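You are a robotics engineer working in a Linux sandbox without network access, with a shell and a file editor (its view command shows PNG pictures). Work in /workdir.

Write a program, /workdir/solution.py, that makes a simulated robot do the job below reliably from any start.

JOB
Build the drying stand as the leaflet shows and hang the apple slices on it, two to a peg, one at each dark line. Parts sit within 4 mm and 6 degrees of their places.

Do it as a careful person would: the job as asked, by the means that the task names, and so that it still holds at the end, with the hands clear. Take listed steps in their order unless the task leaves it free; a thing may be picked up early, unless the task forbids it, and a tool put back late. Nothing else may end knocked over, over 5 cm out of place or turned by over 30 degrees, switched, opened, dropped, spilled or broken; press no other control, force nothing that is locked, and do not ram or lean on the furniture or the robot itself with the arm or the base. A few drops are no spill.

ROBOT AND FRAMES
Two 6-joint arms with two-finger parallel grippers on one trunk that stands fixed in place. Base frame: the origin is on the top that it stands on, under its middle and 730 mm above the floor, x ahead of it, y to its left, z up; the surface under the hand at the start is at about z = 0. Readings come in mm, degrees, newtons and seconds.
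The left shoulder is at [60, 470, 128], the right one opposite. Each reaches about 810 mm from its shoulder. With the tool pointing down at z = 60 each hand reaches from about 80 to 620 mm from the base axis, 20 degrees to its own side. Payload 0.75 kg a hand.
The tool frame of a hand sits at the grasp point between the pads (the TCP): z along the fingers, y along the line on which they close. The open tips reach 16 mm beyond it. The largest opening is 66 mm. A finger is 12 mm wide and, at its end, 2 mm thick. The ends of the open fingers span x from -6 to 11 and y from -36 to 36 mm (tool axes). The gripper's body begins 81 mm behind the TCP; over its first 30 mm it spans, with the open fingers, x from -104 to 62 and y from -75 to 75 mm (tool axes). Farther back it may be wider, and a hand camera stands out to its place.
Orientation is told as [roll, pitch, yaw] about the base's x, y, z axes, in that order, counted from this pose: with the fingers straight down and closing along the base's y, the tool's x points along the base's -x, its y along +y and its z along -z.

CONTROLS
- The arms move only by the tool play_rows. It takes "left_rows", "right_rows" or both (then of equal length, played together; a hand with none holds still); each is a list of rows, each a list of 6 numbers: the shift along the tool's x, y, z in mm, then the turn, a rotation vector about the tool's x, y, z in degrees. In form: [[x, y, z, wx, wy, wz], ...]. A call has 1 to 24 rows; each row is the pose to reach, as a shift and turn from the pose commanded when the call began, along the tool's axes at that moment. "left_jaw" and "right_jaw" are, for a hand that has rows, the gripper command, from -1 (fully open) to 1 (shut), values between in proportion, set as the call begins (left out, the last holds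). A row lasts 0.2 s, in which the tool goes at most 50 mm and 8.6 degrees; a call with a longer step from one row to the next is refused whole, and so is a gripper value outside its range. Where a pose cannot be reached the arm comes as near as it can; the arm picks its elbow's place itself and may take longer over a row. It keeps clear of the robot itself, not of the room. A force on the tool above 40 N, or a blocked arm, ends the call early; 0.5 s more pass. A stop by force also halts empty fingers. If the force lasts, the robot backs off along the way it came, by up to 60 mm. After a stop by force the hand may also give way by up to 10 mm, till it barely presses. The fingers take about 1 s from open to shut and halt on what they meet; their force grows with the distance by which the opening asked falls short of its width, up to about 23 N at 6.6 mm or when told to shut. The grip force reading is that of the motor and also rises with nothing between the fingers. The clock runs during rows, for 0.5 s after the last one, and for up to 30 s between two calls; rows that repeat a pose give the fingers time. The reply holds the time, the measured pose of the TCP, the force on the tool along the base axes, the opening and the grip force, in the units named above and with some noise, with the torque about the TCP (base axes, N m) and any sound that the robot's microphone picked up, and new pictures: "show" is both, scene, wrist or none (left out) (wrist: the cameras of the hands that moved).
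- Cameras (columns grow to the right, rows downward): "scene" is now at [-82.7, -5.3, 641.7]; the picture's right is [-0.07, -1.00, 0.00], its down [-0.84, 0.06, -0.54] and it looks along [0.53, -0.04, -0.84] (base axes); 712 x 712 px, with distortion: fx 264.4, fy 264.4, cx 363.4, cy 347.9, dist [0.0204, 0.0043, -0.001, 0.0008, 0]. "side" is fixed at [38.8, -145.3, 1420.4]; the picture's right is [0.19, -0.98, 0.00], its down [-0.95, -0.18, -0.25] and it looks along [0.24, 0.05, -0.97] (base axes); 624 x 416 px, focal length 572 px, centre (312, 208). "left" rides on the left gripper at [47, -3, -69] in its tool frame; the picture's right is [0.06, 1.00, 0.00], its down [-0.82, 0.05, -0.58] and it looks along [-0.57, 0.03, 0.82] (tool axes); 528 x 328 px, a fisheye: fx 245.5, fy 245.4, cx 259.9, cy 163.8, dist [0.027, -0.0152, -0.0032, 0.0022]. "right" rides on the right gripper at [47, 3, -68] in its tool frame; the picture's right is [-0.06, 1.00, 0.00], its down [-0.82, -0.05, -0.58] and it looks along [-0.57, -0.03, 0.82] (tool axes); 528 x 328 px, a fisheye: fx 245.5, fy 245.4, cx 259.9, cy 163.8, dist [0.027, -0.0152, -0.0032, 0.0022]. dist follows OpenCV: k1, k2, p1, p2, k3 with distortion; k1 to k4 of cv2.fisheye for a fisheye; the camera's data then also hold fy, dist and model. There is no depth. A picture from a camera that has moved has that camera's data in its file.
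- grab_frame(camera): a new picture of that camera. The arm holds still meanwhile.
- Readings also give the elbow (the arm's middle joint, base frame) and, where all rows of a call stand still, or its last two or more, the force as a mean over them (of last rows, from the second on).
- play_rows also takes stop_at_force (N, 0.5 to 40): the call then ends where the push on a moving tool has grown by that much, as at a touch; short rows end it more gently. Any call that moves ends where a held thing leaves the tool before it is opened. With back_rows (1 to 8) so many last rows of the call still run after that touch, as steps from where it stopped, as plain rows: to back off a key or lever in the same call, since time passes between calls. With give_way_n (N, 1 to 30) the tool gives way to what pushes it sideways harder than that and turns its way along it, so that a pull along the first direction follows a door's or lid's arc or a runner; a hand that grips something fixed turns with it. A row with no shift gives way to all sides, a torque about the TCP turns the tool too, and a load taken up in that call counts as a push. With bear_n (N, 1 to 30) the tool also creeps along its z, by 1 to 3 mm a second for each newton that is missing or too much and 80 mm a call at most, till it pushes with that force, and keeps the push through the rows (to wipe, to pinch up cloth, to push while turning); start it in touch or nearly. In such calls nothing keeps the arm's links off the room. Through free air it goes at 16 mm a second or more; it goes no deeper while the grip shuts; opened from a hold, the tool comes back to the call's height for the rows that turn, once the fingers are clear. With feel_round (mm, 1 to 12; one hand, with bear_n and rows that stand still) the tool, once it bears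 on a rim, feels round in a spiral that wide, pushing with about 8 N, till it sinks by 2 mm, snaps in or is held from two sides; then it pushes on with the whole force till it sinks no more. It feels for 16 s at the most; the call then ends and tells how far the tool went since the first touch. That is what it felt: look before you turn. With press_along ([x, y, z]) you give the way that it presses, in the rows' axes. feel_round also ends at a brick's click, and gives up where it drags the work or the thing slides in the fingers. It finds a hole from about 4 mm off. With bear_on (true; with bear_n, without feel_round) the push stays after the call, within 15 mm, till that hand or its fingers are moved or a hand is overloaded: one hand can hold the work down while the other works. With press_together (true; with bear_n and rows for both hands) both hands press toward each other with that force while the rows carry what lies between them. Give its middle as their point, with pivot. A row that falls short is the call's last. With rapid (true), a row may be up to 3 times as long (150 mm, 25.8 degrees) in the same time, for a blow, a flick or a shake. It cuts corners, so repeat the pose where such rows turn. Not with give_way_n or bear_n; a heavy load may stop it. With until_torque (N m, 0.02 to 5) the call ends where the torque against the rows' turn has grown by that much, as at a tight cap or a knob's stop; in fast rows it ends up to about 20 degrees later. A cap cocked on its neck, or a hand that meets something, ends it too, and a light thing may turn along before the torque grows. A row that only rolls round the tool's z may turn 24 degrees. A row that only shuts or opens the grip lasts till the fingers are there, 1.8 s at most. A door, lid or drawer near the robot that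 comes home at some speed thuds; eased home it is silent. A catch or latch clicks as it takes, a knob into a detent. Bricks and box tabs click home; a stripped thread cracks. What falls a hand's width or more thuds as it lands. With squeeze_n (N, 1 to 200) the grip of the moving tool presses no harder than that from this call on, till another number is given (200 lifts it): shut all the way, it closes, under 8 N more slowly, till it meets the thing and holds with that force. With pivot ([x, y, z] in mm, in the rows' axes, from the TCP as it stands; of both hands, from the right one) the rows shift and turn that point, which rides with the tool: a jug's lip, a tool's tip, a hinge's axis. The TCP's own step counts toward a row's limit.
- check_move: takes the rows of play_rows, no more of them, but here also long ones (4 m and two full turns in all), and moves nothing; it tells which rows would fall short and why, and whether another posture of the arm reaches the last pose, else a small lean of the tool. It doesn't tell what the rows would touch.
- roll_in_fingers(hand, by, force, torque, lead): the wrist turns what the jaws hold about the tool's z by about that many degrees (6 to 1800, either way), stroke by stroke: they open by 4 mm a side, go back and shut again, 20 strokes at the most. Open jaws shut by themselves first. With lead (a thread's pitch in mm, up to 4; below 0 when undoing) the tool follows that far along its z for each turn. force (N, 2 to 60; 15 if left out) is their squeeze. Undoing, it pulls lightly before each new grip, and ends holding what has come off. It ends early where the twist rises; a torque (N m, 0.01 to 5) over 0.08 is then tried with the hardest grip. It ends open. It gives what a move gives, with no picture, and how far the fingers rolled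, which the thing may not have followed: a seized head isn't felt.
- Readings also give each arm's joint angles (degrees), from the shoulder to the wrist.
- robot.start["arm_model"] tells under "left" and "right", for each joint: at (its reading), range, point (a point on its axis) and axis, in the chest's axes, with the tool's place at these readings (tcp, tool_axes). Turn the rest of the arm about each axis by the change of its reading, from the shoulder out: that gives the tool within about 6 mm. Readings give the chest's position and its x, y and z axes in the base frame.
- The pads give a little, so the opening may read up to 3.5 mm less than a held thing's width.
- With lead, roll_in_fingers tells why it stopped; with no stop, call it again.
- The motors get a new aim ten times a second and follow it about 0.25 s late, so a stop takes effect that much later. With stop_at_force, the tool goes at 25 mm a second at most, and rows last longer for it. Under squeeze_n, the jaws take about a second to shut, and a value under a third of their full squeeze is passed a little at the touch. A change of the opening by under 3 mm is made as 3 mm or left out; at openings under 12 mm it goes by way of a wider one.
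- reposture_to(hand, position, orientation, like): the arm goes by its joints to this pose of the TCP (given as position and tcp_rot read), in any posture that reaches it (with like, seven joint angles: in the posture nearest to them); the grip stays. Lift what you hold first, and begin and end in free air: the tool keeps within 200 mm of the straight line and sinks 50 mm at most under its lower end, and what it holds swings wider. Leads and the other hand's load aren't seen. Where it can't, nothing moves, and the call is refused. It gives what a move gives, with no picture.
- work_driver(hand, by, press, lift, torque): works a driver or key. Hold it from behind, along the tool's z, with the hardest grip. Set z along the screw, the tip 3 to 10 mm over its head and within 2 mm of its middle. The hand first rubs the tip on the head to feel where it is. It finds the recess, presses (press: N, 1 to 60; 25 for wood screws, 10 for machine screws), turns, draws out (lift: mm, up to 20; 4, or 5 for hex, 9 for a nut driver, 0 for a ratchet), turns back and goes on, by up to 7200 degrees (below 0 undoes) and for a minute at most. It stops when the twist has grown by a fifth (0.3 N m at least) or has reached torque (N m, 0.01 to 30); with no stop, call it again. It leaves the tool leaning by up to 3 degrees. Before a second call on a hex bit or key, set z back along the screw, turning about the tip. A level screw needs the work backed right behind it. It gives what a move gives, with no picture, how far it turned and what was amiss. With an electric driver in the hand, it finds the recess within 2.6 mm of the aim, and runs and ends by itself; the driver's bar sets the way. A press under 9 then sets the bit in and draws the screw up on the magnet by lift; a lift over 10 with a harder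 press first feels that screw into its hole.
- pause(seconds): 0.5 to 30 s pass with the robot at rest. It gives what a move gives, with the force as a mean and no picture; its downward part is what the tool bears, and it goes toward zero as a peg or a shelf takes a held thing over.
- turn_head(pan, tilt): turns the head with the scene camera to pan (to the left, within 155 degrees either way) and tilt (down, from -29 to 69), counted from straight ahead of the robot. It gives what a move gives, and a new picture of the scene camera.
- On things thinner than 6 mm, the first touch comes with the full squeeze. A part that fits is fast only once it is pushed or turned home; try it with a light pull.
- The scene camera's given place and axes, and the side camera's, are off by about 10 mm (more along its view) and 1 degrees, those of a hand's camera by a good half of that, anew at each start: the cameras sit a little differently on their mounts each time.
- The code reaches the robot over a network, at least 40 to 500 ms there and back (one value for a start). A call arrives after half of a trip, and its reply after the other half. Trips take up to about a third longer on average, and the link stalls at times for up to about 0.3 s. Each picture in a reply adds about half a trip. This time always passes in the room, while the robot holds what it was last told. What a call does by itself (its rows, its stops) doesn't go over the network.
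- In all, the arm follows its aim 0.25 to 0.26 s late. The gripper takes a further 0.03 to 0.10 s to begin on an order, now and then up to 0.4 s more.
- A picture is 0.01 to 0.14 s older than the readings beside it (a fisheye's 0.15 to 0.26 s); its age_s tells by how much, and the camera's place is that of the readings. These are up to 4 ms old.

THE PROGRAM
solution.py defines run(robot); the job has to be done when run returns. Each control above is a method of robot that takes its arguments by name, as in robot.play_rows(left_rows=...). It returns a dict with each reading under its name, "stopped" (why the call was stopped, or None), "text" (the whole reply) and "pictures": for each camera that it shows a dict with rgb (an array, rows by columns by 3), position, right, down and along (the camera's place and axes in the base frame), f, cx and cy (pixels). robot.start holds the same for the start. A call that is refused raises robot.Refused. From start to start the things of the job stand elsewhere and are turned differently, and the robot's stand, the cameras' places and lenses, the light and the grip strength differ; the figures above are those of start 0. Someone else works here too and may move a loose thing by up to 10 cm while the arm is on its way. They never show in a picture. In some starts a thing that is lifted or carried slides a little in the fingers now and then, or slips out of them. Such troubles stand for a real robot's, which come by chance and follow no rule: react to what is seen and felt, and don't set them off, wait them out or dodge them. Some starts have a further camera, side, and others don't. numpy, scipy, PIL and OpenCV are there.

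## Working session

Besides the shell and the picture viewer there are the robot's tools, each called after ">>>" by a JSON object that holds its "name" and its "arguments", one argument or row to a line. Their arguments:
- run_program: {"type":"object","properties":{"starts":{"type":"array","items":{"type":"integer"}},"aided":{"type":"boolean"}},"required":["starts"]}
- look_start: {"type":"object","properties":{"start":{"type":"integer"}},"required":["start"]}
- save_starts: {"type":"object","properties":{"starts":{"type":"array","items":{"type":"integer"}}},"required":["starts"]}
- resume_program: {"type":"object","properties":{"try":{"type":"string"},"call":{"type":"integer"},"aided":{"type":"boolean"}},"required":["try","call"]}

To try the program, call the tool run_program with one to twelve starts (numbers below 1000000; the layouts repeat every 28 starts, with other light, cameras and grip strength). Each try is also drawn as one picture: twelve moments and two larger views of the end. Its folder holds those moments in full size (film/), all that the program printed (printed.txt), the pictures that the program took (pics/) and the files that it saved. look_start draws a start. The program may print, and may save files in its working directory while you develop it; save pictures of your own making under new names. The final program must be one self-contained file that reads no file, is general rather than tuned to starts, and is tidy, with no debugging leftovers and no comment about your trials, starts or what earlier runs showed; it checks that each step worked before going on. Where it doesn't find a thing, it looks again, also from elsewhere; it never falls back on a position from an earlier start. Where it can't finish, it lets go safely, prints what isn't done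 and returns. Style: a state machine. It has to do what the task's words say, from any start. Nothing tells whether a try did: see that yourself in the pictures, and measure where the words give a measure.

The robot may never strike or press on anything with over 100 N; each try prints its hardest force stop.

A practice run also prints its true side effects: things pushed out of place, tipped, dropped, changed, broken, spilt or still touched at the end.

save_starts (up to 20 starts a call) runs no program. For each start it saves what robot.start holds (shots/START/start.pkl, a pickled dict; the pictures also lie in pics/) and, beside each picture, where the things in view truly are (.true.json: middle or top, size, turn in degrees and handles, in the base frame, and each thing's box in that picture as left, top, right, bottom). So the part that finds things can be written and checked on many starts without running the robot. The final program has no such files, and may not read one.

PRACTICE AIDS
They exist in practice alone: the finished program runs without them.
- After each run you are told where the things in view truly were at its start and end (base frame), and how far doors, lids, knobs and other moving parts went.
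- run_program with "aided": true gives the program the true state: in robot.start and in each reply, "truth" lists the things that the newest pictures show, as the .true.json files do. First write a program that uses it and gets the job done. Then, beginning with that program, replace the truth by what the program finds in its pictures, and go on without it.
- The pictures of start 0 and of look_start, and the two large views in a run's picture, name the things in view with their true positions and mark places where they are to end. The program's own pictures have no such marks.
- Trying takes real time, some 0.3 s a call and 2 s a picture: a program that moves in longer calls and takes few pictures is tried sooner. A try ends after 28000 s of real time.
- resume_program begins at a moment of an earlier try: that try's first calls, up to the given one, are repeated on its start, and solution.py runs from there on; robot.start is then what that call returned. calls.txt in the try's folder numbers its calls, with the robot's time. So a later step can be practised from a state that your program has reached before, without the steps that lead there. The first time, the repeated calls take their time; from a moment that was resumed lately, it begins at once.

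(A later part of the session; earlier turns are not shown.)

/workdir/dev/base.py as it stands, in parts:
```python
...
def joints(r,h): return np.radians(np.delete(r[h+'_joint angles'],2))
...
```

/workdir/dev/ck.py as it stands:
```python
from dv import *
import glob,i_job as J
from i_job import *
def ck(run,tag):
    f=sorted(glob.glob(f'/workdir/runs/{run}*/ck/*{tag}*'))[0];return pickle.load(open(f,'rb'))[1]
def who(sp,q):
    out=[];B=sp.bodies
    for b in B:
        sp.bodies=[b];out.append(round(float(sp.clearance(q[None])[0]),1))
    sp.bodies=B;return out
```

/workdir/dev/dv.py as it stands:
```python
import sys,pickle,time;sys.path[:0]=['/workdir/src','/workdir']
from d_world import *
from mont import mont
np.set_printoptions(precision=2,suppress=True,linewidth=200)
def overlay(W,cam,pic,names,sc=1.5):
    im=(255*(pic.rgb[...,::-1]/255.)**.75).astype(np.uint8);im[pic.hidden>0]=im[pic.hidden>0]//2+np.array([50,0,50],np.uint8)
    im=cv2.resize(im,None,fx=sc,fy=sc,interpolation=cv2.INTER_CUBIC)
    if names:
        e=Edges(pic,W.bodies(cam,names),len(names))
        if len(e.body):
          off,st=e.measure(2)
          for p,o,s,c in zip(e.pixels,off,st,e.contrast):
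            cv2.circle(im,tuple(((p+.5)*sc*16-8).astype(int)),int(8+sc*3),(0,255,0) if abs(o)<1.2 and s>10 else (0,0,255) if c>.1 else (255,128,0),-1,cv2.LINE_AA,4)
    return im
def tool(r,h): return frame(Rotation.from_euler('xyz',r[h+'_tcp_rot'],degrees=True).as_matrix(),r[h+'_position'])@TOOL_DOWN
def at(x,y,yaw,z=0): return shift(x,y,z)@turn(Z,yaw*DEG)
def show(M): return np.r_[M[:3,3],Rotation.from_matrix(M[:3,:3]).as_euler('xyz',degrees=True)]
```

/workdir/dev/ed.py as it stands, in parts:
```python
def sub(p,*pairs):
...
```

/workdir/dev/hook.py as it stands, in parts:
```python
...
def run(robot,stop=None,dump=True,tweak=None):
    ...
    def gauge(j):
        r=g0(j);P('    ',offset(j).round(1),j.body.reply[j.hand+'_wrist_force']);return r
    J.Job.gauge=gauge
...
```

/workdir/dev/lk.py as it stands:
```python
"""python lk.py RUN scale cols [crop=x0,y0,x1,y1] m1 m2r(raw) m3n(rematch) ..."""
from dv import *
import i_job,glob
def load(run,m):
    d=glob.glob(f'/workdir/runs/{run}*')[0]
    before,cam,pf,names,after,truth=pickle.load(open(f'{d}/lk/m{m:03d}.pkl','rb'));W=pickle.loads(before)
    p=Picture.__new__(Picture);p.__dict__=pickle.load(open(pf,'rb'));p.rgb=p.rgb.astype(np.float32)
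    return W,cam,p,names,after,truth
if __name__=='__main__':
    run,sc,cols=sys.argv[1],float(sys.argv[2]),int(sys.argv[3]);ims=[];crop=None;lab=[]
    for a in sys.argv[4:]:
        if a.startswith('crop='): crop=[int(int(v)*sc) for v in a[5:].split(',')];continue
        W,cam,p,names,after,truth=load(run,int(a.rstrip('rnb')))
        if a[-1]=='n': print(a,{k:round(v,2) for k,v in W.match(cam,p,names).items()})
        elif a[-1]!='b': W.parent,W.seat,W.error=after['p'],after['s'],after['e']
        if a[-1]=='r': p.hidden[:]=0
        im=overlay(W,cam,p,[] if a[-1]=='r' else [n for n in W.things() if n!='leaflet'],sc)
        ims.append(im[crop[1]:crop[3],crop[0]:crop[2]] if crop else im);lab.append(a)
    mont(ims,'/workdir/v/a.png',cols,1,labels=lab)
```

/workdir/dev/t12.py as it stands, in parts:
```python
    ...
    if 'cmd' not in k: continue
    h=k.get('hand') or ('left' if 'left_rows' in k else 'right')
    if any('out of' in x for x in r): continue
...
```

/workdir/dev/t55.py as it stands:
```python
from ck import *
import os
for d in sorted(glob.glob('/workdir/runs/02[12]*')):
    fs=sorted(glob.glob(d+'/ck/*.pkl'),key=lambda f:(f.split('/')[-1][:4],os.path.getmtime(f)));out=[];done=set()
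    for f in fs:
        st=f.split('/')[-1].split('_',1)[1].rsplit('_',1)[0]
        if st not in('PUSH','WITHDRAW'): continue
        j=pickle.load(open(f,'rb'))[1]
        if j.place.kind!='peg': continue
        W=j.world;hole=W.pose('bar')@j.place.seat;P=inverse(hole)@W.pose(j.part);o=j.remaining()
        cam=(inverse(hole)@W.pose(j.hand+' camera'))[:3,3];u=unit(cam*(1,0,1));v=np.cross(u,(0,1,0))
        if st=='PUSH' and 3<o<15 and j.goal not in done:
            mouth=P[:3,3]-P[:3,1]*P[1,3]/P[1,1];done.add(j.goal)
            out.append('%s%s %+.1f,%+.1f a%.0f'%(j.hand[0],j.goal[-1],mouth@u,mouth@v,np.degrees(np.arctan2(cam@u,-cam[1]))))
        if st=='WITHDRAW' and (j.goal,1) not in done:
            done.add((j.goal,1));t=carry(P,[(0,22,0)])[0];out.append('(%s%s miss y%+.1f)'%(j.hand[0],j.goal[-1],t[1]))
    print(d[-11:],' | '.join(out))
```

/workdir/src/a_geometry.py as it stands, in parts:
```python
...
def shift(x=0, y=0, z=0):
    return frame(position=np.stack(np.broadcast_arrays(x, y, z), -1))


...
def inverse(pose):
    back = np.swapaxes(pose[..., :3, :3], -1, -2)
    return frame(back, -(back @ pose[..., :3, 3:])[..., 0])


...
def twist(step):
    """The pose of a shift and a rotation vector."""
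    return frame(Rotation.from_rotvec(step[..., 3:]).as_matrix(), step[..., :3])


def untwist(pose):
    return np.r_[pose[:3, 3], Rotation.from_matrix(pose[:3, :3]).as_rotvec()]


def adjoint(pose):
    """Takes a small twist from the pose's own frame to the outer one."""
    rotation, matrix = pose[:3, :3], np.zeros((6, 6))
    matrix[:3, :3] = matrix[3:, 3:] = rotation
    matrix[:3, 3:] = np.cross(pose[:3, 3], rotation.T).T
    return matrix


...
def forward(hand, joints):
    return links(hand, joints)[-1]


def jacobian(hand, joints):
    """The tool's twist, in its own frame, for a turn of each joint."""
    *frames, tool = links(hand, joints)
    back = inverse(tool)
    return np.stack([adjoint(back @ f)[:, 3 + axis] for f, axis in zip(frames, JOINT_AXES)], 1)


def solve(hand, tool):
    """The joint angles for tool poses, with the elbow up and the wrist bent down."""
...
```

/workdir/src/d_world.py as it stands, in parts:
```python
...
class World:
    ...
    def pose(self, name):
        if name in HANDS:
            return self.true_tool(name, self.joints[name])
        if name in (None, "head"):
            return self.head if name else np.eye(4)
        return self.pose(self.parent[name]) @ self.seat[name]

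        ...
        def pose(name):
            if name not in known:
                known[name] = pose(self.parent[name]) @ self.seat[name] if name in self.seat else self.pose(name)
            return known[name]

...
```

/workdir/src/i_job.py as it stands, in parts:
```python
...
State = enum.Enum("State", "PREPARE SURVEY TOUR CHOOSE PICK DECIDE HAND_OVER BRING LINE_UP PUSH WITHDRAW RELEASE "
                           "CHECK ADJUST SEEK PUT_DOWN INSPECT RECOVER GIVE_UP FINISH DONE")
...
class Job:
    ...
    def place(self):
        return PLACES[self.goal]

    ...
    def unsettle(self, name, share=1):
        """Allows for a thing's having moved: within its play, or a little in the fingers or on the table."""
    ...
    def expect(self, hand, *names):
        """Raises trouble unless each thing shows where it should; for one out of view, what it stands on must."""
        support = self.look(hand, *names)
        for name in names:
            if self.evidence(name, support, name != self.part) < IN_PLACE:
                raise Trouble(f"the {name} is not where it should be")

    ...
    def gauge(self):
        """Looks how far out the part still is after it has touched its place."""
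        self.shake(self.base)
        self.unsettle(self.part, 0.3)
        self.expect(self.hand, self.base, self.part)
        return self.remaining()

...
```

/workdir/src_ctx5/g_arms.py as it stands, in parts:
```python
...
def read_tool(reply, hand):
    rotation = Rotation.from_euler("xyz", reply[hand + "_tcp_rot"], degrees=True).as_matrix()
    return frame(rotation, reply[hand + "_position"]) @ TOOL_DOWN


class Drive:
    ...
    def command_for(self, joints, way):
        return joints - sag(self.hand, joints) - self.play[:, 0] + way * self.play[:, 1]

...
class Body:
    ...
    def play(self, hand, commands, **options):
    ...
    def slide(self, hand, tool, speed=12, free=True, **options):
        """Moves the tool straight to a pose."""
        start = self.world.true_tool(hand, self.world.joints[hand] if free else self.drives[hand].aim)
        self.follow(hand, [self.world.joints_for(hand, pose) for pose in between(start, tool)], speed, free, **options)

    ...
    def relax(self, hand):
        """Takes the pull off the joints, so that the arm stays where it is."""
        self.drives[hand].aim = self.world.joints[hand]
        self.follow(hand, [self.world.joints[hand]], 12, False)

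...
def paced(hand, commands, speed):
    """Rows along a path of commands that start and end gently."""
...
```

View /workdir/v/a.png

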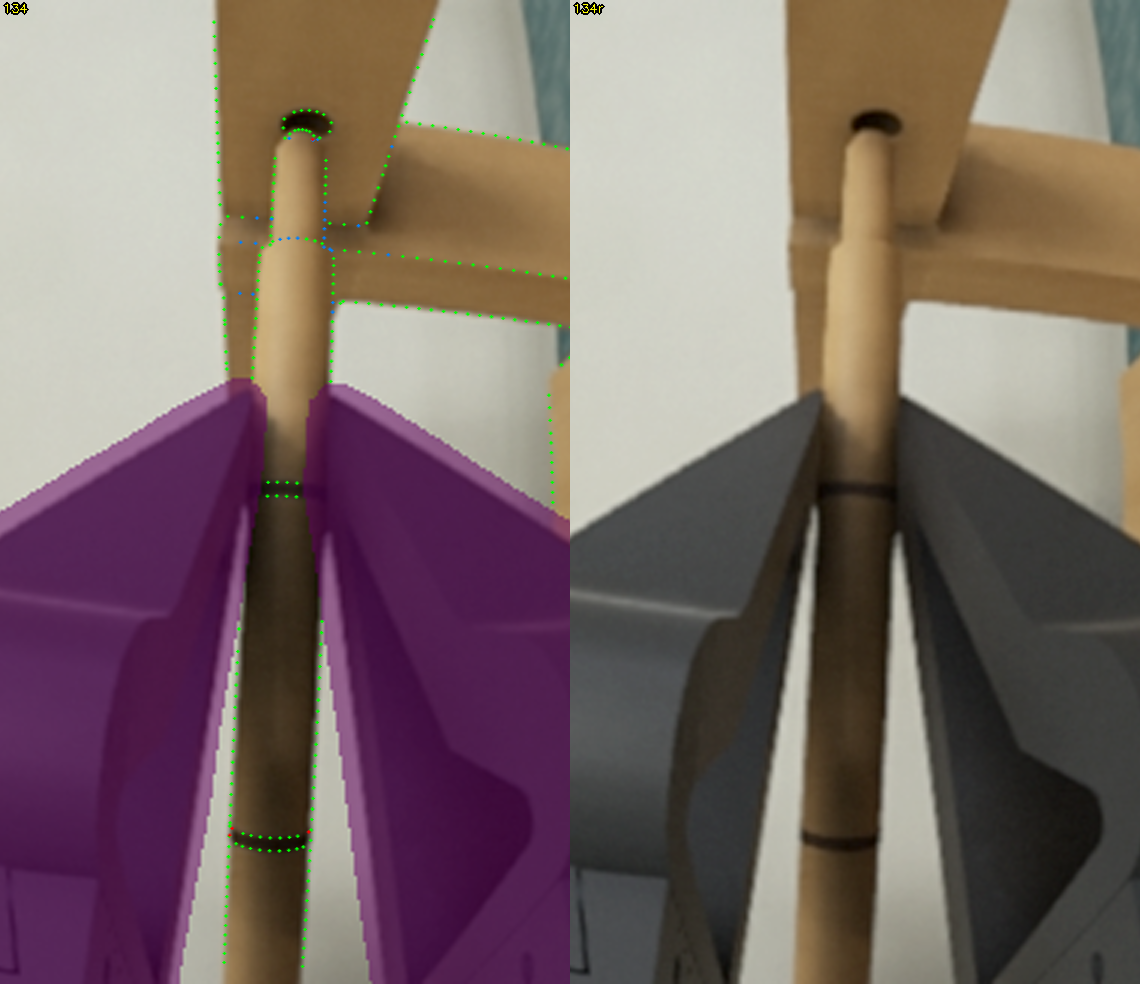

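```bash
cd /workdir && grep -E "^trial" runs/023_start58/log.txt | sed 's/  */ /g'; grep -E "^     \[" runs/023_start58/log.txt | sed 's/  */ /g'; python dev/t55.py 2>&1 | tail -12 | cut -c1-250
```

```text
trial 0 [ 0.1 -3.8 -0.4] [-1. -1.5 0.8] [-1.3 -0.4 0.9] [-1.5 0.4 0.8] [-1.6 2.3 -0.3] [-2. 3.6 0.1] [-2.4 4.5 0.3] SEEN [-3.1 -1. -0.8]
trial 0 [-0.8 -2.9 2.1] [-0.3 -1.3 2.3] [-0.5 -0.4 2.5] [-1.1 0.9 3.1] [-1.5 1.6 3.5] [-1.9 1.8 3.7] [-2.6 3.6 4.3] SEEN [-1. -1.1 2.4]
trial -1.5 [-1. -3.3 -0.5] [-1.2 -0.4 3.2] [-1.7 0.9 3.2] [-2.3 2.5 3.8] [-3. 2.6 4. ] [-3.9 3.4 4.3] [-4.1 4.7 4.5] SEEN [-2.9 -1. 2.6]
trial 1.5 [ 1.7 -3.7 0.5] [ 0.3 -1.2 1.4] [ 0.1 -0.2 1.6] [0.3 1. 1.2] [-0.1 1.9 1.5] [-0.9 3.2 2. ] [-2.1 4.6 2.7] SEEN [-0.3 -1. 0.5]
trial -3 [-2.5 -2.5 0.4] [-3.5 -2. 0.2] [-4.7 -0.7 0.8] [-5.1 0.9 1.4] [-5.6 1.8 1.5] [-6.2 3.2 2.1] [-6.8 4. 2.3] SEEN [-4.5 -1.1 0.1]
trial 3 [ 2.7 -3.1 -0.5] [ 3.5 -1.9 0.1] [ 2.9 -0.5 0.6] [2.3 0.7 1.1] [2.3 2.5 1. ] [1.8 3.9 1.1] [2.7 5.8 1. ] SEEN [2.6 6. 0.7]
trial 0 [-0.2 -3.2 0.4] [-0.3 -1.1 0.5] [-0.9 -0.2 1.2] [-1.4 0.6 0.8] [-2. 1.7 1. ] [-2.4 2.6 1.4] [-2.8 4.1 1.8] SEEN [-3. -1.1 0.4]
trial -1.5 [-1.7 -3. -0.5] [-0.7 -1.7 -1.1] [-1.6 0.1 -0.2] [-1.8 0.5 -0.1] [-2.8 2.2 0.8] [-3.7 3.3 1.3] [-4. 4. 1.1] SEEN [-2.8 -1. -0.8]
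trial 1.5 [ 1.6 -3. 0.2] [-0.3 -1.2 0.2] [-0.1 -0.2 0.5] [-0.1 0.6 0.9] [-0.1 1.6 1.3] [-1.1 3.4 1.5] [-1.5 3.9 1.9] SEEN [-1. -1.1 0.3]
 [ -3.1 -23. -0.8 1.3 0. -3.3] [-3.8, 8.7, 1.4]
 [ 0.4 -34.8 -5.5 -1.2 -0.5 -1.1] [4.7, -8.3, -3.7]
 [ -1. -23.1 2.4 2.6 1. 0.5] [-5.2, 12.7, 2.1]
 [ -0.2 -31.2 0.3 -1.8 -0.8 0.2] [3.7, -9.3, -3.7]
 [ -2.9 -23. 2.6 2.2 1. 0.5] [-5.1, 12.4, 1.3]
 [ -4.2 -30.1 2.2 -2.2 -1. 0. ] [3.6, -9.2, -3.3]
 [ -0.3 -23. 0.5 2.7 0.7 0.1] [-5.6, 12.6, 1.5]
 [ -0.1 -31.1 1.6 -2.2 -1.1 0.3] [3.7, -8.7, -3.4]
 [ -4.5 -23.1 0.1 2. 1.2 0.2] [-5.9, 13.6, 1.0]
 [ -5.3 -30.6 1.6 -1.8 -1.1 0.8] [3.5, -8.2, -4.1]
 [ 2.6 -16. 0.7 -0.1 -0.1 0. ] [-2.5, 7.4, 0.5]
 [ 4.2 -34. -1.5 0.1 0. 2.3] [3.2, -8.7, -2.7]
 [ -3. -23.1 0.4 1.5 0.2 -1.8] [-4.3, 9.8, 1.6]
 [ -0.6 -33.9 0.3 -1.5 -0.7 -0.9] [3.7, -8.5, -3.7]
 [ -2.8 -23. -0.8 2.3 1.4 1.3] [-4.8, 12.5, 1.9]
 [ -1.8 -30.2 -2.2 -2.6 -1.3 0.3] [2.5, -5.2, -4.6]
 [ -1. -23.1 0.3 1.9 0.6 0. ] [-5.2, 12.4, 1.9]
 [ 0.8 -31.5 0.5 -1.8 -0.5 -0.3] [3.5, -8.4, -3.9]
/021_start0 r1 +0.2,+0.5 a81 | r2 +0.6,+0.1 a80 | l3 -2.2,+0.5 a51 | (l3 miss y+12.9)
/021_start1 l1 +1.3,-0.5 a53 | l2 +0.4,+0.4 a55 | r3 +0.4,+0.6 a77 | r4 +0.7,-0.0 a77
021_start16 r4 +0.3,-0.2 a94 | l3 -1.0,+0.2 a120 | l2 -0.5,-0.4 a121 | l1 +0.2,+0.5 a51
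/021_start4 r4 +1.1,-0.0 a49 | r3 +0.3,-0.3 a49 | (r2 miss y-0.7) | r2 +0.3,-0.6 a52 | r1 +1.1,+0.1 a48
022_start56 r1 +1.9,-0.2 a120 | r2 +0.5,+0.4 a87 | (l3 miss y-0.8) | l3 +0.8,+0.4 a64 | (l4 miss y-1.7)
022_start58 r1 +0.5,+0.7 a51 | r2 +0.9,-0.3 a82 | (l3 miss y-1.5)
022_start59 r4 +0.5,-0.3 a51 | r3 +0.1,-0.4 a51 | r2 -0.1,-0.3 a65 | r1 -0.2,-0.0 a70
022_start60 (r4 miss y-0.2) | r4 -0.3,-0.3 a56 | r3 +0.7,+0.1 a54 | r2 +0.4,+0.4 a55 | r1 +0.3,-0.1 a54
022_start61 r1 +0.9,-0.3 a57 | (l2 miss y-1.7)
022_start62 (l1 miss y-0.8) | l1 +0.5,-0.3 a52 | (l2 miss y-0.8) | l2 +0.4,+0.1 a58 | (r3 miss y-0.5) | r3 +0.3,-0.1 a76 | r4 +0.7,+0.5 a73
022_start63 r1 +1.2,-0.3 a66 | (r2 miss y-0.3) | r2 +0.1,-0.3 a80 | (l3 miss y-0.8) | l3 -0.6,-0.1 a57 | l4 +0.0,+0.0 a51
022_start64 r1 +0.9,+0.4 a68 | r2 +0.4,+0.2 a69 | r3 -0.2,+0.3 a72 | r4 +0.2,+0.0 a73
```

```bash
cd /workdir && cp -r src src_ctx6 && cat dev/ed.py && python - <<'EOF'
import sys;sys.path.insert(0,'dev')
from ed import sub
sub('a_geometry','from scipy.sparse.csgraph','from scipy.optimize import nnls\nfrom scipy.sparse.csgraph')
sub('g_arms','''    def travel(self''','''    def creep(self, hand, tool, spot, within):
        """Goes on toward a pose with no joint turning back, so that none jumps about within its play.

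        Tells what is still missing, as a twist of the spot in parts of these tolerances.
        """
        drive = self.drives[hand]

        def miss():
            return untwist(inverse(self.world.pose(hand) @ spot) @ tool @ spot) / within

        motion = adjoint(inverse(spot)) @ jacobian(hand, self.world.joints[hand]) * drive.way
        command = drive.command + drive.way * nnls(motion / within[:, None], miss())[0]
        self.play(hand, paced(hand, np.array([drive.command, command]), 3) + [command] * 2)
        drive.aim = self.world.joints[hand]
        drive.play[:, 0] += drive.command_for(drive.aim, drive.way) - command
        return miss()

    def travel(self''')
EOF
cat > dev/exp3.py <<'EOF'
import hook,numpy as np,i_job as J
from i_job import *
def offset(j):
    o=untwist(inverse(j.world.pose(j.base)@j.place.seat)@j.world.pose(j.part)@inverse(j.plan.copy)@shift(0,22,0))/np.repeat([1,DEG],3)
    return '['+' '.join('%.1f'%x for x in o)+']'
def trials(job):
    P=hook.P;body=job.body;hand=job.hand;pl=job.place;aim0=job.aim;W=job.world
    within=np.array([.15,1,.15,.7*DEG,2*DEG,.7*DEG])
    def creep(o):
        tip=W.seat[job.part]@inverse(job.plan.copy)@shift(0,22,0)
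        body.creep(hand,job.aim(pl.depth+o),tip,within);P('T   creep',o,offset(job),body.drives[hand].way.astype(int),body.reply[hand+'_wrist_force'])
    def look():
        job.unsettle(job.part,0.2);job.expect(hand,job.base,job.part);P('T   look',offset(job))
    for e in (0,1.3,2.6,0,1.3,-1.3,2.6,3.9):
        def aim(out):
            B=W.pose(job.base);return B@shift(e)@inverse(B)@aim0(out)
        job.aim=aim;P('T trial',e)
        body.slide(hand,job.aim(pl.depth+15));look()
        body.slide(hand,job.aim(pl.depth+8),12,False);P('T   wind',offset(job))
        creep(6);creep(4.5);look();creep(3.5);creep(2.5);creep(1.5);creep(-7)
        job.gauge();P('T SEEN',offset(job))
        body.relax(hand);body.slide(hand,job.aim(pl.depth+18),8,False);job.gauge()
    del job.aim
def stop(job):
    if job.state==State.LINE_UP and job.place.kind=='peg': trials(job);return True
EOF
cat > solution.py <<'EOF'
import sys
sys.path.insert(0, '/workdir/dev')
import hook, exp3


def run(robot):
    hook.run(robot, exp3.stop)
EOF
python -c "
import sys;sys.path.insert(0,'dev');import exp3"
```

```text
def sub(p,*pairs):
    p='/workdir/src/'+p if '/' not in p else p
    s=open(p).read()
    for a,b in pairs:
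        if isinstance(a,tuple): a=s[s.index(a[0]):s.index(a[1],s.index(a[0])) if a[1] else None]
        assert s.count(a)==1,(p,a,s.count(a))
        s=s.replace(a,b)
    open(p,'w').write(s)
Traceback (most recent call last):
  File "<stdin>", line 3, in <module>
  File "/workdir/dev/ed.py", line 3, in sub
    s=open(p).read()
      ~~~~^^^
FileNotFoundError: [Errno 2] No such file or directory: '/workdir/src/a_geometry'
```

```bash
cd /workdir && python - <<'EOF'
import sys;sys.path.insert(0,'dev')
from ed import sub
sub('a_geometry.py',('from scipy.sparse.csgraph','from scipy.optimize import nnls\nfrom scipy.sparse.csgraph'))
sub('g_arms.py',('''    def travel(self''','''    def creep(self, hand, tool, spot, within):
        """Goes on toward a pose with no joint turning back, so that none jumps about within its play.

        Tells what is still missing, as a twist of the spot in parts of these tolerances.
        """
        drive = self.drives[hand]

        def miss():
            return untwist(inverse(self.world.pose(hand) @ spot) @ tool @ spot) / within

        motion = adjoint(inverse(spot)) @ jacobian(hand, self.world.joints[hand]) * drive.way
        command = drive.command + drive.way * nnls(motion / within[:, None], miss())[0]
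        self.play(hand, paced(hand, np.array([drive.command, command]), 3) + [command] * 2)
        drive.aim = self.world.joints[hand]
        drive.play[:, 0] += drive.command_for(drive.aim, drive.way) - command
        return miss()

    def travel(self'''))
EOF
python -c "
import sys;sys.path.insert(0,'dev');import exp3"
```

```text
(no output)
```

>>> {"name": "resume_program", "arguments": {
  "try": "022_start58",
  "call": 180
}}

```text
start 58: the program ran to its end; ended at 525 s after 112 calls; force stops 0; side effects: gr peg is still touched; picture: runs/024_start58/film.png
truly, at the start (base frame, mm): drying stand foot middle [476.0, -133.0, 29.0], turned -176.0 degrees; forked mast middle [125.0, -63.0, 73.0], turned -44.0 degrees; cross bar middle [111.0, -272.0, 15.0], turned -39.0 degrees; drying peg middle [346.0, 179.0, 27.0], turned -123.0 degrees; cored apple slice middle [310.0, -298.0, 38.0], turned -107.0 degrees; cored apple slice middle [287.0, -375.0, 38.0], turned -107.0 degrees; drying peg middle [322.0, 142.0, 27.0], turned -123.0 degrees; cored apple slice middle [352.0, -311.0, 38.0], turned -107.0 degrees; cored apple slice middle [329.0, -388.0, 38.0], turned -107.0 degrees; drying peg middle [300.0, 108.0, 27.0], turned -123.0 degrees; cored apple slice middle [394.0, -324.0, 38.0], turned -107.0 degrees; cored apple slice middle [371.0, -401.0, 38.0], turned -107.0 degrees; drying peg middle [278.0, 73.0, 27.0], turned -123.0 degrees; cored apple slice middle [436.0, -337.0, 38.0], turned -107.0 degrees; cored apple slice middle [413.0, -414.0, 38.0], turned -107.0 degrees; peg rest middle [303.0, 130.0, 14.0], turned -123.0 degrees
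truly, at the end (base frame, mm): drying stand foot middle [476.0, -133.0, 29.0], turned -176.0 degrees; forked mast middle [479.0, -188.0, 97.0], turned -176.0 degrees; cross bar middle [479.0, -188.0, 154.0], turned 3.0 degrees; drying peg middle [346.0, 179.0, 27.0], turned -123.0 degrees; cored apple slice middle [310.0, -298.0, 38.0], turned -107.0 degrees; cored apple slice middle [287.0, -375.0, 38.0], turned -107.0 degrees; drying peg middle [424.0, -96.0, 152.0], turned -176.0 degrees; cored apple slice middle [352.0, -311.0, 38.0], turned -107.0 degrees; cored apple slice middle [329.0, -388.0, 38.0], turned -107.0 degrees; drying peg middle [520.0, -128.0, 152.0], turned -176.0 degrees; cored apple slice middle [394.0, -324.0, 38.0], turned -107.0 degrees; cored apple slice middle [371.0, -401.0, 38.0], turned -107.0 degrees; drying peg middle [602.0, -123.0, 152.0], turned -179.0 degrees; cored apple slice middle [436.0, -337.0, 38.0], turned -107.0 degrees; cored apple slice middle [413.0, -414.0, 38.0], turned -107.0 degrees; slice rack middle [362.0, -356.0, 12.0], turned -107.0 degrees
end LINE_UP 4 calls 292 real 168
```

```bash
cd /workdir && grep -E "^T" runs/024_start58/log.txt | sed 's/  */ /g' | cut -c2-
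```

```text
 trial 0
 look [0.0 -14.9 0.8 0.2 0.2 0.1]
 wind [0.5 -7.7 -0.1 0.0 -0.0 -0.1]
 creep 6 [-0.3 -6.0 -0.5 0.2 -0.0 0.1] [-1 1 -1 -1 -1 1] [-4.2, 7.6, 1.5]
 creep 4.5 [0.3 -3.9 -1.2 -0.1 -0.3 -0.1] [-1 1 -1 -1 -1 1] [-3.1, 7.2, 0.5]
 look [0.3 -3.9 -1.3 -0.2 -0.3 -0.1]
 creep 3.5 [-0.2 -3.5 0.2 -0.2 -0.1 -0.0] [-1 1 -1 -1 -1 1] [-4.0, 8.2, 1.5]
 creep 2.5 [-1.0 -2.8 2.3 -0.0 -0.1 0.3] [-1 1 -1 -1 -1 1] [-4.1, 6.8, 0.2]
 creep 1.5 [0.1 -1.5 -0.6 -0.1 -0.1 -0.0] [-1 1 -1 -1 -1 1] [-3.4, 6.4, 1.6]
 creep -7 [0.4 5.7 0.3 0.1 -0.2 0.1] [-1 1 -1 -1 -1 1] [-4.3, 8.9, 1.4]
 SEEN [1.7 4.3 0.3 0.0 0.1 -1.8]
 trial 1.3
 look [1.9 -14.6 -4.3 -0.2 0.1 -0.1]
 wind [2.0 -7.3 -0.2 0.2 -0.1 -0.2]
 creep 6 [0.8 -6.6 0.6 -0.1 0.3 0.1] [-1 1 -1 -1 -1 1] [-3.1, 8.1, 0.9]
 creep 4.5 [2.0 -3.8 0.4 -0.0 -0.2 -0.2] [-1 1 -1 -1 -1 1] [-4.0, 7.9, 1.4]
 look [2.0 -3.6 0.7 0.0 -0.2 -0.2]
 creep 3.5 [0.9 -3.7 -0.4 -0.2 -0.3 0.1] [-1 1 -1 -1 -1 1] [-4.3, 8.1, 1.4]
 creep 2.5 [0.5 -3.1 -0.1 -0.2 -0.3 0.2] [-1 1 -1 -1 -1 1] [-3.7, 8.0, 1.3]
 creep 1.5 [1.4 -2.2 -0.0 -0.2 -0.2 -0.0] [-1 1 -1 -1 -1 1] [-3.4, 7.8, 1.7]
 creep -7 [1.9 7.7 0.9 0.2 0.3 -0.1] [-1 1 -1 -1 -1 1] [-3.4, 7.1, 1.7]
 SEEN [1.8 7.5 0.6 0.1 0.3 -0.8]
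 trial 2.6
 look [3.0 -14.3 -0.8 0.4 -0.3 -0.1]
 wind [2.2 -8.1 -0.3 0.2 0.1 0.1]
 creep 6 [2.3 -5.9 0.4 -0.1 0.1 -0.0] [-1 1 -1 -1 -1 1] [-3.8, 7.9, 1.5]
 creep 4.5 [3.3 -4.9 -0.3 -0.2 0.1 -0.1] [-1 1 -1 -1 -1 1] [-3.7, 8.1, 1.1]
 look [3.2 -4.7 -0.3 -0.2 0.1 -0.1]
 creep 3.5 [1.9 -4.1 0.3 -0.0 -0.4 0.2] [-1 1 -1 -1 -1 1] [-3.6, 8.4, 0.6]
 creep 2.5 [3.4 -2.2 0.4 -0.0 -0.4 0.2] [-1 1 -1 -1 -1 1] [-3.3, 8.1, 1.3]
 creep 1.5 [3.7 -0.9 -1.0 -0.2 -0.2 0.0] [-1 1 -1 -1 -1 1] [-3.7, 8.6, 1.9]
 creep -7 [1.6 6.6 0.3 -0.0 -0.1 0.0] [-1 1 -1 -1 -1 1] [-4.2, 9.3, 0.9]
 SEEN [1.8 6.0 0.1 -0.1 0.1 -0.8]
 trial 0
 look [-1.0 -14.5 -0.3 0.3 0.3 0.1]
 wind [1.0 -7.6 -0.3 -0.2 -0.0 -0.1]
 creep 6 [-0.4 -6.3 0.1 0.1 -0.1 0.1] [-1 1 -1 -1 -1 1] [-2.7, 8.6, 1.2]
 creep 4.5 [-1.2 -4.7 0.4 0.1 -0.1 0.1] [-1 1 -1 -1 -1 1] [-2.7, 7.5, 0.6]
 look [-1.0 -4.2 0.3 0.0 -0.2 -0.1]
 creep 3.5 [-0.1 -3.7 0.0 -0.1 -0.2 -0.1] [-1 1 -1 -1 -1 1] [-2.5, 7.5, 1.2]
 creep 2.5 [-0.1 -2.9 -0.1 -0.1 -0.1 -0.1] [-1 1 -1 -1 -1 1] [-3.5, 8.5, 1.4]
 creep 1.5 [-0.5 -2.2 0.5 -0.1 -0.1 0.0] [-1 1 -1 -1 -1 1] [-4.3, 8.1, 1.7]
 creep -7 [-2.5 4.4 0.8 0.2 0.5 0.5] [-1 1 -1 -1 -1 1] [-5.4, 11.7, 1.8]
 SEEN [-3.2 -1.0 -0.6 2.0 0.9 -1.6]
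 trial 1.3
 look [3.4 -12.3 0.0 -0.2 -0.1 -0.5]
 wind [3.7 -6.4 0.7 0.1 -0.1 -0.0]
 creep 6 [2.4 -5.1 -1.2 -0.1 -0.1 0.1] [-1 1 -1 -1 -1 1] [-4.6, 7.2, 1.9]
 creep 4.5 [1.5 -4.2 -0.4 0.0 -0.2 0.2] [-1 1 -1 -1 -1 1] [-2.0, 5.9, 1.4]
 look [1.4 -4.1 -0.3 0.0 -0.1 0.4]
 creep 3.5 [1.2 -3.9 0.6 0.0 -0.1 0.5] [-1 1 -1 -1 -1 1] [-4.1, 8.4, 1.1]
 creep 2.5 [0.8 -2.5 -0.4 0.0 -0.1 0.5] [-1 1 -1 -1 -1 1] [-4.5, 7.8, 2.1]
 creep 1.5 [2.0 -1.3 -2.2 -0.3 -0.4 0.1] [-1 1 -1 -1 -1 1] [-3.1, 7.4, 0.4]
 creep -7 [0.5 6.1 1.3 -0.1 0.4 0.1] [-1 1 -1 -1 -1 1] [-3.0, 6.9, 1.8]
 SEEN [2.2 6.6 0.4 -0.8 1.1 -0.2]
 trial -1.3
 look [-2.2 -14.6 -3.1 -0.2 -0.6 -0.0]
 wind [-1.1 -7.6 1.1 0.4 0.1 0.0]
 creep 6 [-1.8 -6.4 1.1 -0.1 0.0 0.1] [-1 1 -1 -1 -1 1] [-2.2, 6.0, 1.4]
 creep 4.5 [-1.4 -4.7 0.1 -0.1 0.1 0.0] [-1 1 -1 -1 -1 1] [-4.0, 8.8, 1.6]
 look [-1.0 -4.3 -0.0 -0.0 0.1 -0.4]
 creep 3.5 [-1.6 -3.6 0.1 0.2 -0.1 -0.2] [-1 1 -1 -1 -1 1] [-3.7, 7.5, 0.8]
 creep 2.5 [-2.0 -2.6 0.6 -0.1 -0.2 0.1] [-1 1 -1 -1 -1 1] [-4.1, 7.2, 1.6]
 creep 1.5 [-0.8 -2.1 0.7 -0.1 -0.2 0.0] [-1 1 -1 -1 -1 1] [-3.8, 7.9, 1.3]
 creep -7 [-3.8 5.1 -0.6 -0.1 -0.2 0.4] [-1 1 -1 -1 -1 1] [-4.8, 12.7, 1.4]
 SEEN [-4.2 -1.0 -2.1 1.6 0.4 -2.4]
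 trial 2.6
 look [4.6 -13.6 -1.4 0.1 0.2 -0.2]
 wind [4.2 -7.0 1.2 0.3 0.1 -0.4]
 creep 6 [2.1 -5.8 0.2 -0.1 0.3 0.1] [-1 1 -1 -1 -1 1] [-3.2, 8.9, 1.7]
 creep 4.5 [2.2 -3.9 -0.1 -0.1 -0.1 -0.1] [-1 1 -1 -1 -1 1] [-4.0, 7.4, 2.3]
 look [2.2 -3.7 0.2 -0.2 -0.2 -0.1]
 creep 3.5 [3.2 -3.1 0.4 -0.2 -0.2 -0.1] [-1 1 -1 -1 -1 1] [-1.4, 5.8, 1.3]
 creep 2.5 [2.4 -3.2 -1.4 -0.1 -0.7 0.2] [-1 1 -1 -1 -1 1] [-4.1, 8.7, 1.3]
 creep 1.5 [2.9 -1.4 -0.6 -0.1 -0.3 0.0] [-1 1 -1 -1 -1 1] [-3.2, 8.0, 1.0]
 creep -7 [2.1 5.8 1.1 0.2 -0.3 -0.1] [-1 1 -1 -1 -1 1] [-4.3, 9.4, 1.9]
 SEEN [1.7 6.5 0.7 0.0 -0.0 0.0]
 trial 3.9
 look [4.6 -14.7 -4.3 -0.0 0.1 0.4]
 wind [4.7 -7.4 1.2 -0.2 0.3 -0.0]
 creep 6 [5.6 -4.8 -0.7 -0.3 -0.0 -0.4] [-1 1 -1 -1 -1 1] [-3.8, 7.1, 1.9]
 creep 4.5 [2.4 -5.2 0.5 0.4 -0.4 0.4] [-1 1 -1 -1 -1 1] [-4.3, 7.5, 1.6]
 look [2.4 -5.1 0.8 0.4 -0.4 0.2]
 creep 3.5 [3.1 -3.7 0.4 0.0 -0.2 -0.1] [-1 1 -1 -1 -1 1] [-4.3, 7.8, 1.1]
 creep 2.5 [4.7 -2.8 -0.2 -0.0 -0.1 -0.3] [-1 1 -1 -1 -1 1] [-2.9, 7.0, 1.6]
 creep 1.5 [3.5 -1.8 -0.1 0.1 -0.3 0.0] [-1 1 -1 -1 -1 1] [-3.1, 8.6, 1.8]
 creep -7 [2.5 6.2 1.0 -0.2 0.1 0.1] [-1 1 -1 -1 -1 1] [-3.3, 8.4, 1.4]
 SEEN [2.6 5.6 0.6 -0.3 0.2 -0.9]
```

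```bash
cd /workdir/dev && cat > t59.py <<'EOF'
from ck import *
L=pickle.load(open('/workdir/runs/024_start58/calls.pkl','rb'))
j=ck('024_start58','LINE_UP');cmd=j.body.drives['left'].command;q=j.world.joints['left'];T=forward('left',cmd)
for n,name,k,r in L[:60]:
    rows=np.array(k['left_rows']);T=T@twist(rows[-1]*np.repeat([1,DEG],3));c=solve('left',T);q1=solve('left',read_tool(r,'left'))
    if abs(c-cmd).max()>1e-6 or abs(q1-q).max()>.03*DEG: print(n,len(rows),'dc',' '.join('%5.2f'%x for x in (c-cmd)/DEG),'| dq',' '.join('%5.2f'%x for x in (q1-q)/DEG),'| lag',' '.join('%5.2f'%x for x in (c-q1+sag('left',q1))/DEG))
    cmd,q=c,q1
EOF
python t59.py
```

```text
181 3 dc -0.87  1.05 -1.85 -1.06 -0.66  0.75 | dq -0.39  1.15 -1.96 -1.17 -0.35  0.99 | lag -0.24  0.70 -0.48 -0.02 -0.18 -0.01
183 3 dc -0.31  1.01 -2.08 -1.28 -0.97  1.44 | dq -0.30  0.98 -1.99 -1.06 -1.06  1.19 | lag -0.25  0.72 -0.53 -0.22 -0.08  0.22
184 3 dc -0.09  0.29 -0.61 -0.52 -0.15  0.56 | dq -0.11  0.43 -0.66 -0.53  0.06  0.40 | lag -0.23  0.58 -0.47 -0.22 -0.29  0.39
185 3 dc -0.05  0.09 -0.40 -0.25 -0.35  0.44 | dq -0.06  0.14 -0.49 -0.35 -0.72  0.41 | lag -0.22  0.53 -0.37 -0.11  0.08  0.42
186 1 dc  0.00  0.00  0.00  0.00  0.00  0.00 | dq -0.01 -0.01 -0.03 -0.04 -0.03  0.04 | lag -0.22  0.54 -0.34 -0.07  0.11  0.37
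187 3 dc -0.04  0.02 -0.22 -0.33  0.00  0.27 | dq -0.02 -0.01 -0.25 -0.30 -0.05  0.53 | lag -0.24  0.56 -0.31 -0.11  0.16  0.11
188 3 dc -0.09  0.19 -0.29 -0.25  0.00  0.00 | dq -0.10  0.06 -0.44 -0.80 -0.01  0.57 | lag -0.23  0.70 -0.16  0.43  0.18 -0.46
189 3 dc -0.12  0.31 -0.21  0.00 -0.00  0.00 | dq -0.03  0.37 -0.10  0.60  0.08 -0.48 | lag -0.33  0.64 -0.28 -0.17  0.10  0.02
190 8 dc -0.40  1.29 -2.65 -1.62 -0.77  1.77 | dq -0.43  1.07 -2.26 -1.70 -0.66  1.49 | lag -0.31  0.87 -0.66 -0.09 -0.01  0.29
191 1 dc  0.00  0.00  0.00  0.00  0.00  0.00 | dq -0.01  0.02 -0.06 -0.05 -0.03  0.06 | lag -0.29  0.85 -0.60 -0.04  0.02  0.24
192 3 dc  0.25 -0.62  0.39 -0.01  0.10 -0.05 | dq  0.01  0.01 -0.03  0.13 -0.08  0.00 | lag -0.05  0.22 -0.18 -0.18  0.20  0.19
193 8 dc  0.54 -3.70  6.59  0.17  3.29 -1.35 | dq  0.29 -2.46  5.92  0.17  3.58 -1.27 | lag  0.20 -1.06  0.47 -0.19 -0.10  0.10
195 3 dc  0.53  0.22 -0.13  3.21 -0.97 -2.34 | dq  0.43 -0.02  0.04  3.04 -0.86 -2.04 | lag  0.30 -0.79  0.26 -0.01 -0.21 -0.19
197 4 dc -0.87  2.17 -3.02 -1.62 -0.91  1.89 | dq -0.32  0.74 -2.18 -1.29 -0.97  1.04 | lag -0.26  0.68 -0.59 -0.36 -0.14  0.67
198 3 dc -0.07  0.19 -0.52 -0.62 -0.20  0.84 | dq -0.05  0.16 -0.46 -0.64  0.03  1.12 | lag -0.27  0.72 -0.65 -0.33 -0.37  0.40
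199 3 dc -0.09  0.27 -0.53 -0.25 -0.36  0.02 | dq -0.12  0.22 -0.61 -0.27 -0.68 -0.04 | lag -0.24  0.78 -0.57 -0.31 -0.06  0.46
200 1 dc  0.00  0.00  0.00  0.00  0.00  0.00 | dq -0.01  0.02 -0.06 -0.05 -0.03  0.05 | lag -0.23  0.76 -0.51 -0.26 -0.03  0.41
201 3 dc -0.03  0.13 -0.17 -0.43  0.00  0.39 | dq -0.01  0.12 -0.18 -0.64 -0.07  0.63 | lag -0.25  0.77 -0.49 -0.06  0.04  0.16
202 3 dc -0.07  0.17 -0.30 -0.01 -0.00  0.00 | dq -0.04  0.12 -0.27 -0.32 -0.05  0.31 | lag -0.28  0.82 -0.52  0.25  0.09 -0.15
203 3 dc -0.11  0.22 -0.36  0.00  0.00 -0.00 | dq -0.03  0.02 -0.09  0.18 -0.14 -0.01 | lag -0.35  1.01 -0.78  0.08  0.23 -0.13
204 8 dc -0.44  1.56 -2.87 -1.48 -0.51  1.64 | dq -0.48  1.74 -3.03 -1.12 -0.27  1.38 | lag -0.31  0.86 -0.62 -0.29 -0.01  0.13
206 3 dc  0.26 -0.75  0.44  0.01  0.15 -0.16 | dq -0.01  0.06 -0.06  0.06  0.09 -0.24 | lag -0.02  0.04 -0.09 -0.31  0.05  0.19
207 8 dc  1.10 -4.58  8.02  2.63  2.85 -3.74 | dq  0.80 -3.64  7.48  2.47  2.86 -3.50 | lag  0.28 -0.95  0.42 -0.14  0.04 -0.05
209 4 dc -1.17  2.00 -2.02 -2.18 -0.37  2.46 | dq -0.62  0.34 -1.09 -1.99 -0.39  1.82 | lag -0.27  0.73 -0.54 -0.34  0.06  0.59
210 1 dc  0.00  0.00  0.00  0.00  0.00  0.00 | dq -0.01  0.00 -0.03 -0.03 -0.02  0.03 | lag -0.27  0.73 -0.51 -0.32  0.08  0.56
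211 3 dc -0.32  0.94 -2.10 -1.50 -0.72  2.00 | dq -0.30  1.08 -2.06 -1.27 -0.31  1.78 | lag -0.29  0.61 -0.54 -0.55 -0.33  0.78
212 3 dc -0.08  0.13 -0.59 -0.54 -0.55  0.69 | dq -0.05  0.15 -0.66 -0.51 -0.60  0.81 | lag -0.32  0.60 -0.46 -0.59 -0.28  0.66
213 3 dc -0.11  0.24 -0.41 -0.35 -0.09  0.22 | dq -0.10  0.11 -0.16 -0.12 -0.12  0.21 | lag -0.32  0.72 -0.71 -0.82 -0.25  0.67
214 1 dc  0.00  0.00  0.00  0.00  0.00  0.00 | dq -0.00  0.02 -0.03 -0.02 -0.01 -0.08 | lag -0.32  0.71 -0.68 -0.81 -0.24  0.75
215 3 dc -0.02  0.27 -0.46 -0.18 -0.01  0.00 | dq -0.03  0.12 -0.46 -0.87 -0.24  0.32 | lag -0.31  0.86 -0.68 -0.12 -0.01  0.43
216 3 dc -0.08  0.24 -0.38  0.00 -0.07  0.16 | dq -0.23  0.20 -0.42 -0.49 -0.02  0.47 | lag -0.16  0.90 -0.65  0.37 -0.06  0.12
217 3 dc  0.00  0.25 -0.38 -0.20 -0.00  0.31 | dq  0.01  0.28 -0.28  0.27 -0.12  0.09 | lag -0.16  0.87 -0.74 -0.10  0.06  0.34
218 8 dc -0.20  1.34 -2.64 -1.08 -0.62  1.36 | dq -0.11  1.35 -2.71 -1.15 -0.77  1.37 | lag -0.26  0.88 -0.66 -0.04  0.22  0.33
219 1 dc  0.00  0.00  0.00  0.00  0.00  0.00 | dq -0.00  0.01 -0.03 -0.03 -0.02  0.04 | lag -0.25  0.88 -0.63 -0.01  0.23  0.30
220 3 dc  0.27 -0.73  0.41  0.02  0.13 -0.23 | dq -0.02  0.03 -0.02  0.60  0.24 -0.38 | lag  0.03  0.11 -0.20 -0.59  0.12  0.45
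221 8 dc  0.80 -4.44  7.84  2.65  3.05 -3.88 | dq  0.67 -3.37  7.30  2.79  3.01 -3.99 | lag  0.17 -1.00  0.32 -0.72  0.16  0.57
222 1 dc  0.00  0.00  0.00  0.00  0.00  0.00 | dq -0.03 -0.00 -0.02 -0.19  0.05  0.15 | lag  0.20 -1.00  0.34 -0.53  0.10  0.42
223 4 dc  0.46  1.91 -1.90  0.90 -1.37  0.44 | dq  0.35  0.38 -1.18  0.38 -1.02  0.54 | lag  0.31  0.54 -0.38 -0.01 -0.25  0.31
224 1 dc  0.00  0.00  0.00  0.00  0.00  0.00 | dq  0.01  0.02 -0.04 -0.01 -0.02  0.02 | lag  0.31  0.51 -0.33 -0.00 -0.23  0.30
225 3 dc -0.89  0.87 -2.04 -1.69 -1.01  1.77 | dq -0.40  0.66 -1.86 -1.70 -1.32  1.90 | lag -0.18  0.73 -0.51  0.00  0.08  0.17
226 3 dc -0.02  0.36 -0.65 -0.31 -0.04  0.27 | dq -0.00  0.36 -0.65 -0.42 -0.02  0.25 | lag -0.19  0.74 -0.51  0.11  0.06  0.19
227 3 dc -0.08  0.24 -0.48 -0.16 -0.16  0.32 | dq  0.01  0.30 -0.62 -0.26 -0.25  0.24 | lag -0.28  0.69 -0.36  0.21  0.15  0.27
228 1 dc  0.00  0.00  0.00  0.00  0.00  0.00 | dq -0.01  0.02 -0.03 -0.02 -0.01  0.02 | lag -0.27  0.68 -0.33  0.23  0.16  0.25
229 3 dc -0.17  0.04 -0.11 -0.46 -0.00  0.35 | dq -0.11 -0.01 -0.02 -0.26 -0.04  0.21 | lag -0.33  0.72 -0.43  0.03  0.20  0.38
230 3 dc -0.10  0.22 -0.41 -0.36  0.00  0.34 | dq -0.03  0.18 -0.25 -0.02  0.05  0.15 | lag -0.39  0.77 -0.58 -0.30  0.15  0.58
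231 3 dc -0.11  0.25 -0.47 -0.40  0.00  0.38 | dq -0.04  0.11 -0.32 -0.37 -0.08  0.38 | lag -0.47  0.92 -0.72 -0.34  0.22  0.58
232 8 dc -0.43  1.53 -2.87 -1.62 -0.66  1.84 | dq -0.31  1.53 -2.58 -1.53  0.14  1.85 | lag -0.58  0.94 -1.02 -0.44 -0.57  0.58
234 3 dc  0.27 -0.68  0.40  0.03  0.16 -0.25 | dq  0.06 -0.02 -0.02 -0.04 -0.15 -0.15 | lag -0.37  0.25 -0.57 -0.36 -0.26  0.47
235 7 dc -0.75 -4.40  5.39 -3.66  0.69  3.43 | dq -0.82 -3.13  4.19 -3.80  0.29  3.57 | lag -0.30 -1.06  0.61 -0.23  0.15  0.32
237 4 dc  0.39  2.11  0.70  2.39  2.35 -3.79 | dq  0.00  0.30  0.90  2.44  2.17 -3.34 | lag  0.10  0.76  0.40 -0.26  0.32 -0.14
238 1 dc  0.00  0.00  0.00  0.00  0.00  0.00 | dq  0.00  0.01  0.03  0.04  0.03  0.05 | lag  0.10  0.76  0.36 -0.30  0.30 -0.20
239 4 dc -0.76  1.07 -2.94 -1.28 -0.67  1.89 | dq -0.43  1.04 -2.02 -1.74 -0.08  1.57 | lag -0.23  0.81 -0.55  0.16 -0.29  0.13
240 4 dc  0.00  0.36 -0.66 -1.02 -0.00  0.93 | dq -0.00  0.48 -0.63 -0.47 -0.06  0.63 | lag -0.23  0.69 -0.59 -0.40 -0.23  0.43
```

```bash
cd /workdir && python dev/sm.py 022_start56 022_start58 022_start61 | cut -c1-420
```

```text
# 022_start56

c23 s L>R lp23,p11,p1, [ 0. 0. -1.4 -0.1 -0.5 -0.1]
c84 f R lp20,p8,p0, [-0.1 -0.4 -0. 0.1 0.6 -0.4]
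c113 h1 R lp9,p4,-0, [-0.1 0.1 0.1 2.1 0. -2.2]
c152 h2 R lp8,p0, [-0. -0.2 0. 1.7 -0. -0.4]
c188 h3 L lp23,23, WITHDRAW33,L lp23,23, WITHDRAW31,L lp23,23, WITHDRAW31,L lp8,p1, [ 0. -1.2 -0. 0.8 -0. 0.1]
c277 h4 L lp24,24, WITHDRAW34,L lp23,23, WITHDRAW37,L lp24,24, WITHDRAW34,L lp24,24, WITHDRAW34,L lp23,24, WITHDRAW34,L>
   !! Trouble in HAND_OVER: the peg0 is not where it should be <m249 c401 r p0:0.50>
    RECOVERL>
   !! Trouble in HAND_OVER: the peg0 is not where it should be <m257 c420 r p0:0.19>
    RECOVERL>
   !! Trouble in HAND_OVER: the peg0 is not where it should be <m268 c441 r p0:0.36>
    RECOVERL>
   !! Trouble in HAND_OVER: the peg0 is not where it should be <m276 c459 r p0:0.58>
    RECOVERL>R>
   !! Trouble in GIVE_UP: there is no place to put the peg0 down
   
   !! Not done: hole 4, inner line of peg 3, inner line of peg 1, inner line of peg 4, inner line of peg 2, outer line of peg 3, outer line of peg 1, outer 
   
# 022_start58

c23 s R lp24,p12,p1,p-1, [-0.1 -0.2 -1.2 0.1 -0.8 0. ]
c57 f R lp22,p8,p-0, [-0.1 -0.1 0.1 0.6 0.7 -0.3]
c90 h1 R lp10,7,p2,1,p1, [-0. -1.1 -0. 0.8 0. 0.4]
c136 h2 R lp8,p0, [-0.1 -0.3 0.1 1.5 0. 0.5]
c163 h3 L lp23,24, WITHDRAW28,L lp23,23, WITHDRAW25,L lp23,23, WITHDRAW27,L lp23,24, WITHDRAW26,L lp23,23, WITHDRAW26,L lp23,25, WITHDRAW28,L lp23,23, WITHDRAW24,L lp25,25, WITHDRAW26,L lp24,24, WITHDRAW25,L lp23,23, WITHDRAW25,L lp23,24, WITHDRAW unseen<m275 c381 l p1:0.09>
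   !! Not done: hole 1, hole 3, hole 4, inner line of peg 3, inner line of peg 1, inner line of peg 4, inner line of peg 2, outer line of peg 3, outer line 
   
# 022_start61

c23 s R lp24,p10,p-1, [ 0.1 -0.1 -0.8 0. -0.1 0.1]
c55 f R lp19,p7,p-0, [-0.1 0.1 -0.2 -0.1 0.2 -0.4]
c85 h1 R lp10,8,p1, [ 0. -0.9 -0. 1.4 -0. 1.4]
c118 h2 L lp22,24, WITHDRAW34,L>R>L lp22,24, WITHDRAW34,L>R>L lp22,24, WITHDRAW35,L>R>
   !! Trouble in GIVE_UP: there is no place to put the peg2 down
   
   !! Not done: hole 2, hole 3, hole 4, inner line of peg 3, inner line of peg 1, inner line of peg 4, inner line of peg 2, outer line of peg 3, outer line 
   
```

```bash
cd /workdir/dev && python lk.py 022_start56 1.1 3 249b 249 257 268 276 276r; grep -n -A12 "HAND_OVER" ../runs/022_start56/log.txt | grep -E "==| m[0-9]" | sed -n 5,45p | cut -c1-110
```

```text
570:== c390 t713 real756 HAND_OVER peg0 hole 4 left
572-   m246 c397 l p0:0.97
574-   m247 c401 r p0:0.34
575-   m248 c401 r p0:0.31
576-   m249 c401 r p0:0.50
578-== c401 t749 real787 RECOVER peg0 hole 4 left
581-   m250 c411 l p0:0.97
582-== c411 t772 real805 SURVEY peg0 hole 4 left
583-   m251 c412 s foot:0.82 mast:0.95 bar:0.94 p1:0.57 p2:0.86 p3:0.78
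584-   m252 c412 s rack:0.97 s0:0.76 s1:0.81 s2:0.85 s3:0.76 s4:0.65 s5:0.81 s6:0.88 s7:0.76
585-   m253 c412 s rest:0.90
586-== c412 t772 real807 CHOOSE peg0 hole 4 left
587-== c412 t772 real807 DECIDE peg0 hole 4 left
588:== c412 t772 real808 HAND_OVER peg0 hole 4 left
590-   m254 c416 l p0:0.97
592-   m255 c420 r p0:0.35
593-   m256 c420 r p0:0.33
594-   m257 c420 r p0:0.19
596-== c420 t793 real823 RECOVER peg0 hole 4 left
599-   m258 c430 l p0:0.96
600-== c430 t815 real840 SURVEY peg0 hole 4 left
601-   m259 c431 s foot:0.83 mast:0.95 bar:0.93 p1:0.56 p2:0.88 p3:0.79
602-   m260 c431 s rack:0.97 s0:0.78 s1:0.83 s2:0.85 s3:0.78 s4:0.70 s5:0.81 s6:0.83 s7:0.79
603-   m261 c431 s rest:0.91
604-== c431 t815 real842 CHOOSE peg0 hole 4 left
605-== c431 t815 real842 DECIDE peg0 hole 4 left
606:== c431 t815 real842 HAND_OVER peg0 hole 4 left
608-   m262 c435 l p0:0.98
610-   m263 c439 r p0:0.33
611-   m264 c439 r p0:0.41
612-   m265 c439 r p0:0.68
614-   m266 c441 r p0:0.40
615-   m267 c441 r p0:0.15
616-   m268 c441 r p0:0.36
618-== c441 t839 real861 RECOVER peg0 hole 4 left
622-   m269 c452 l p0:0.97
623-== c452 t864 real878 SURVEY peg0 hole 4 left
624-   m270 c453 s foot:0.79 mast:0.94 bar:0.94 p1:0.54 p2:0.88 p3:0.80
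625-   m271 c453 s rack:1.00 s0:0.76 s1:0.81 s2:0.85 s3:0.78 s4:0.65 s5:0.81 s6:0.85 s7:0.81
626-   m272 c453 s rest:0.92
627-== c453 t864 real879 CHOOSE peg0 hole 4 left
```

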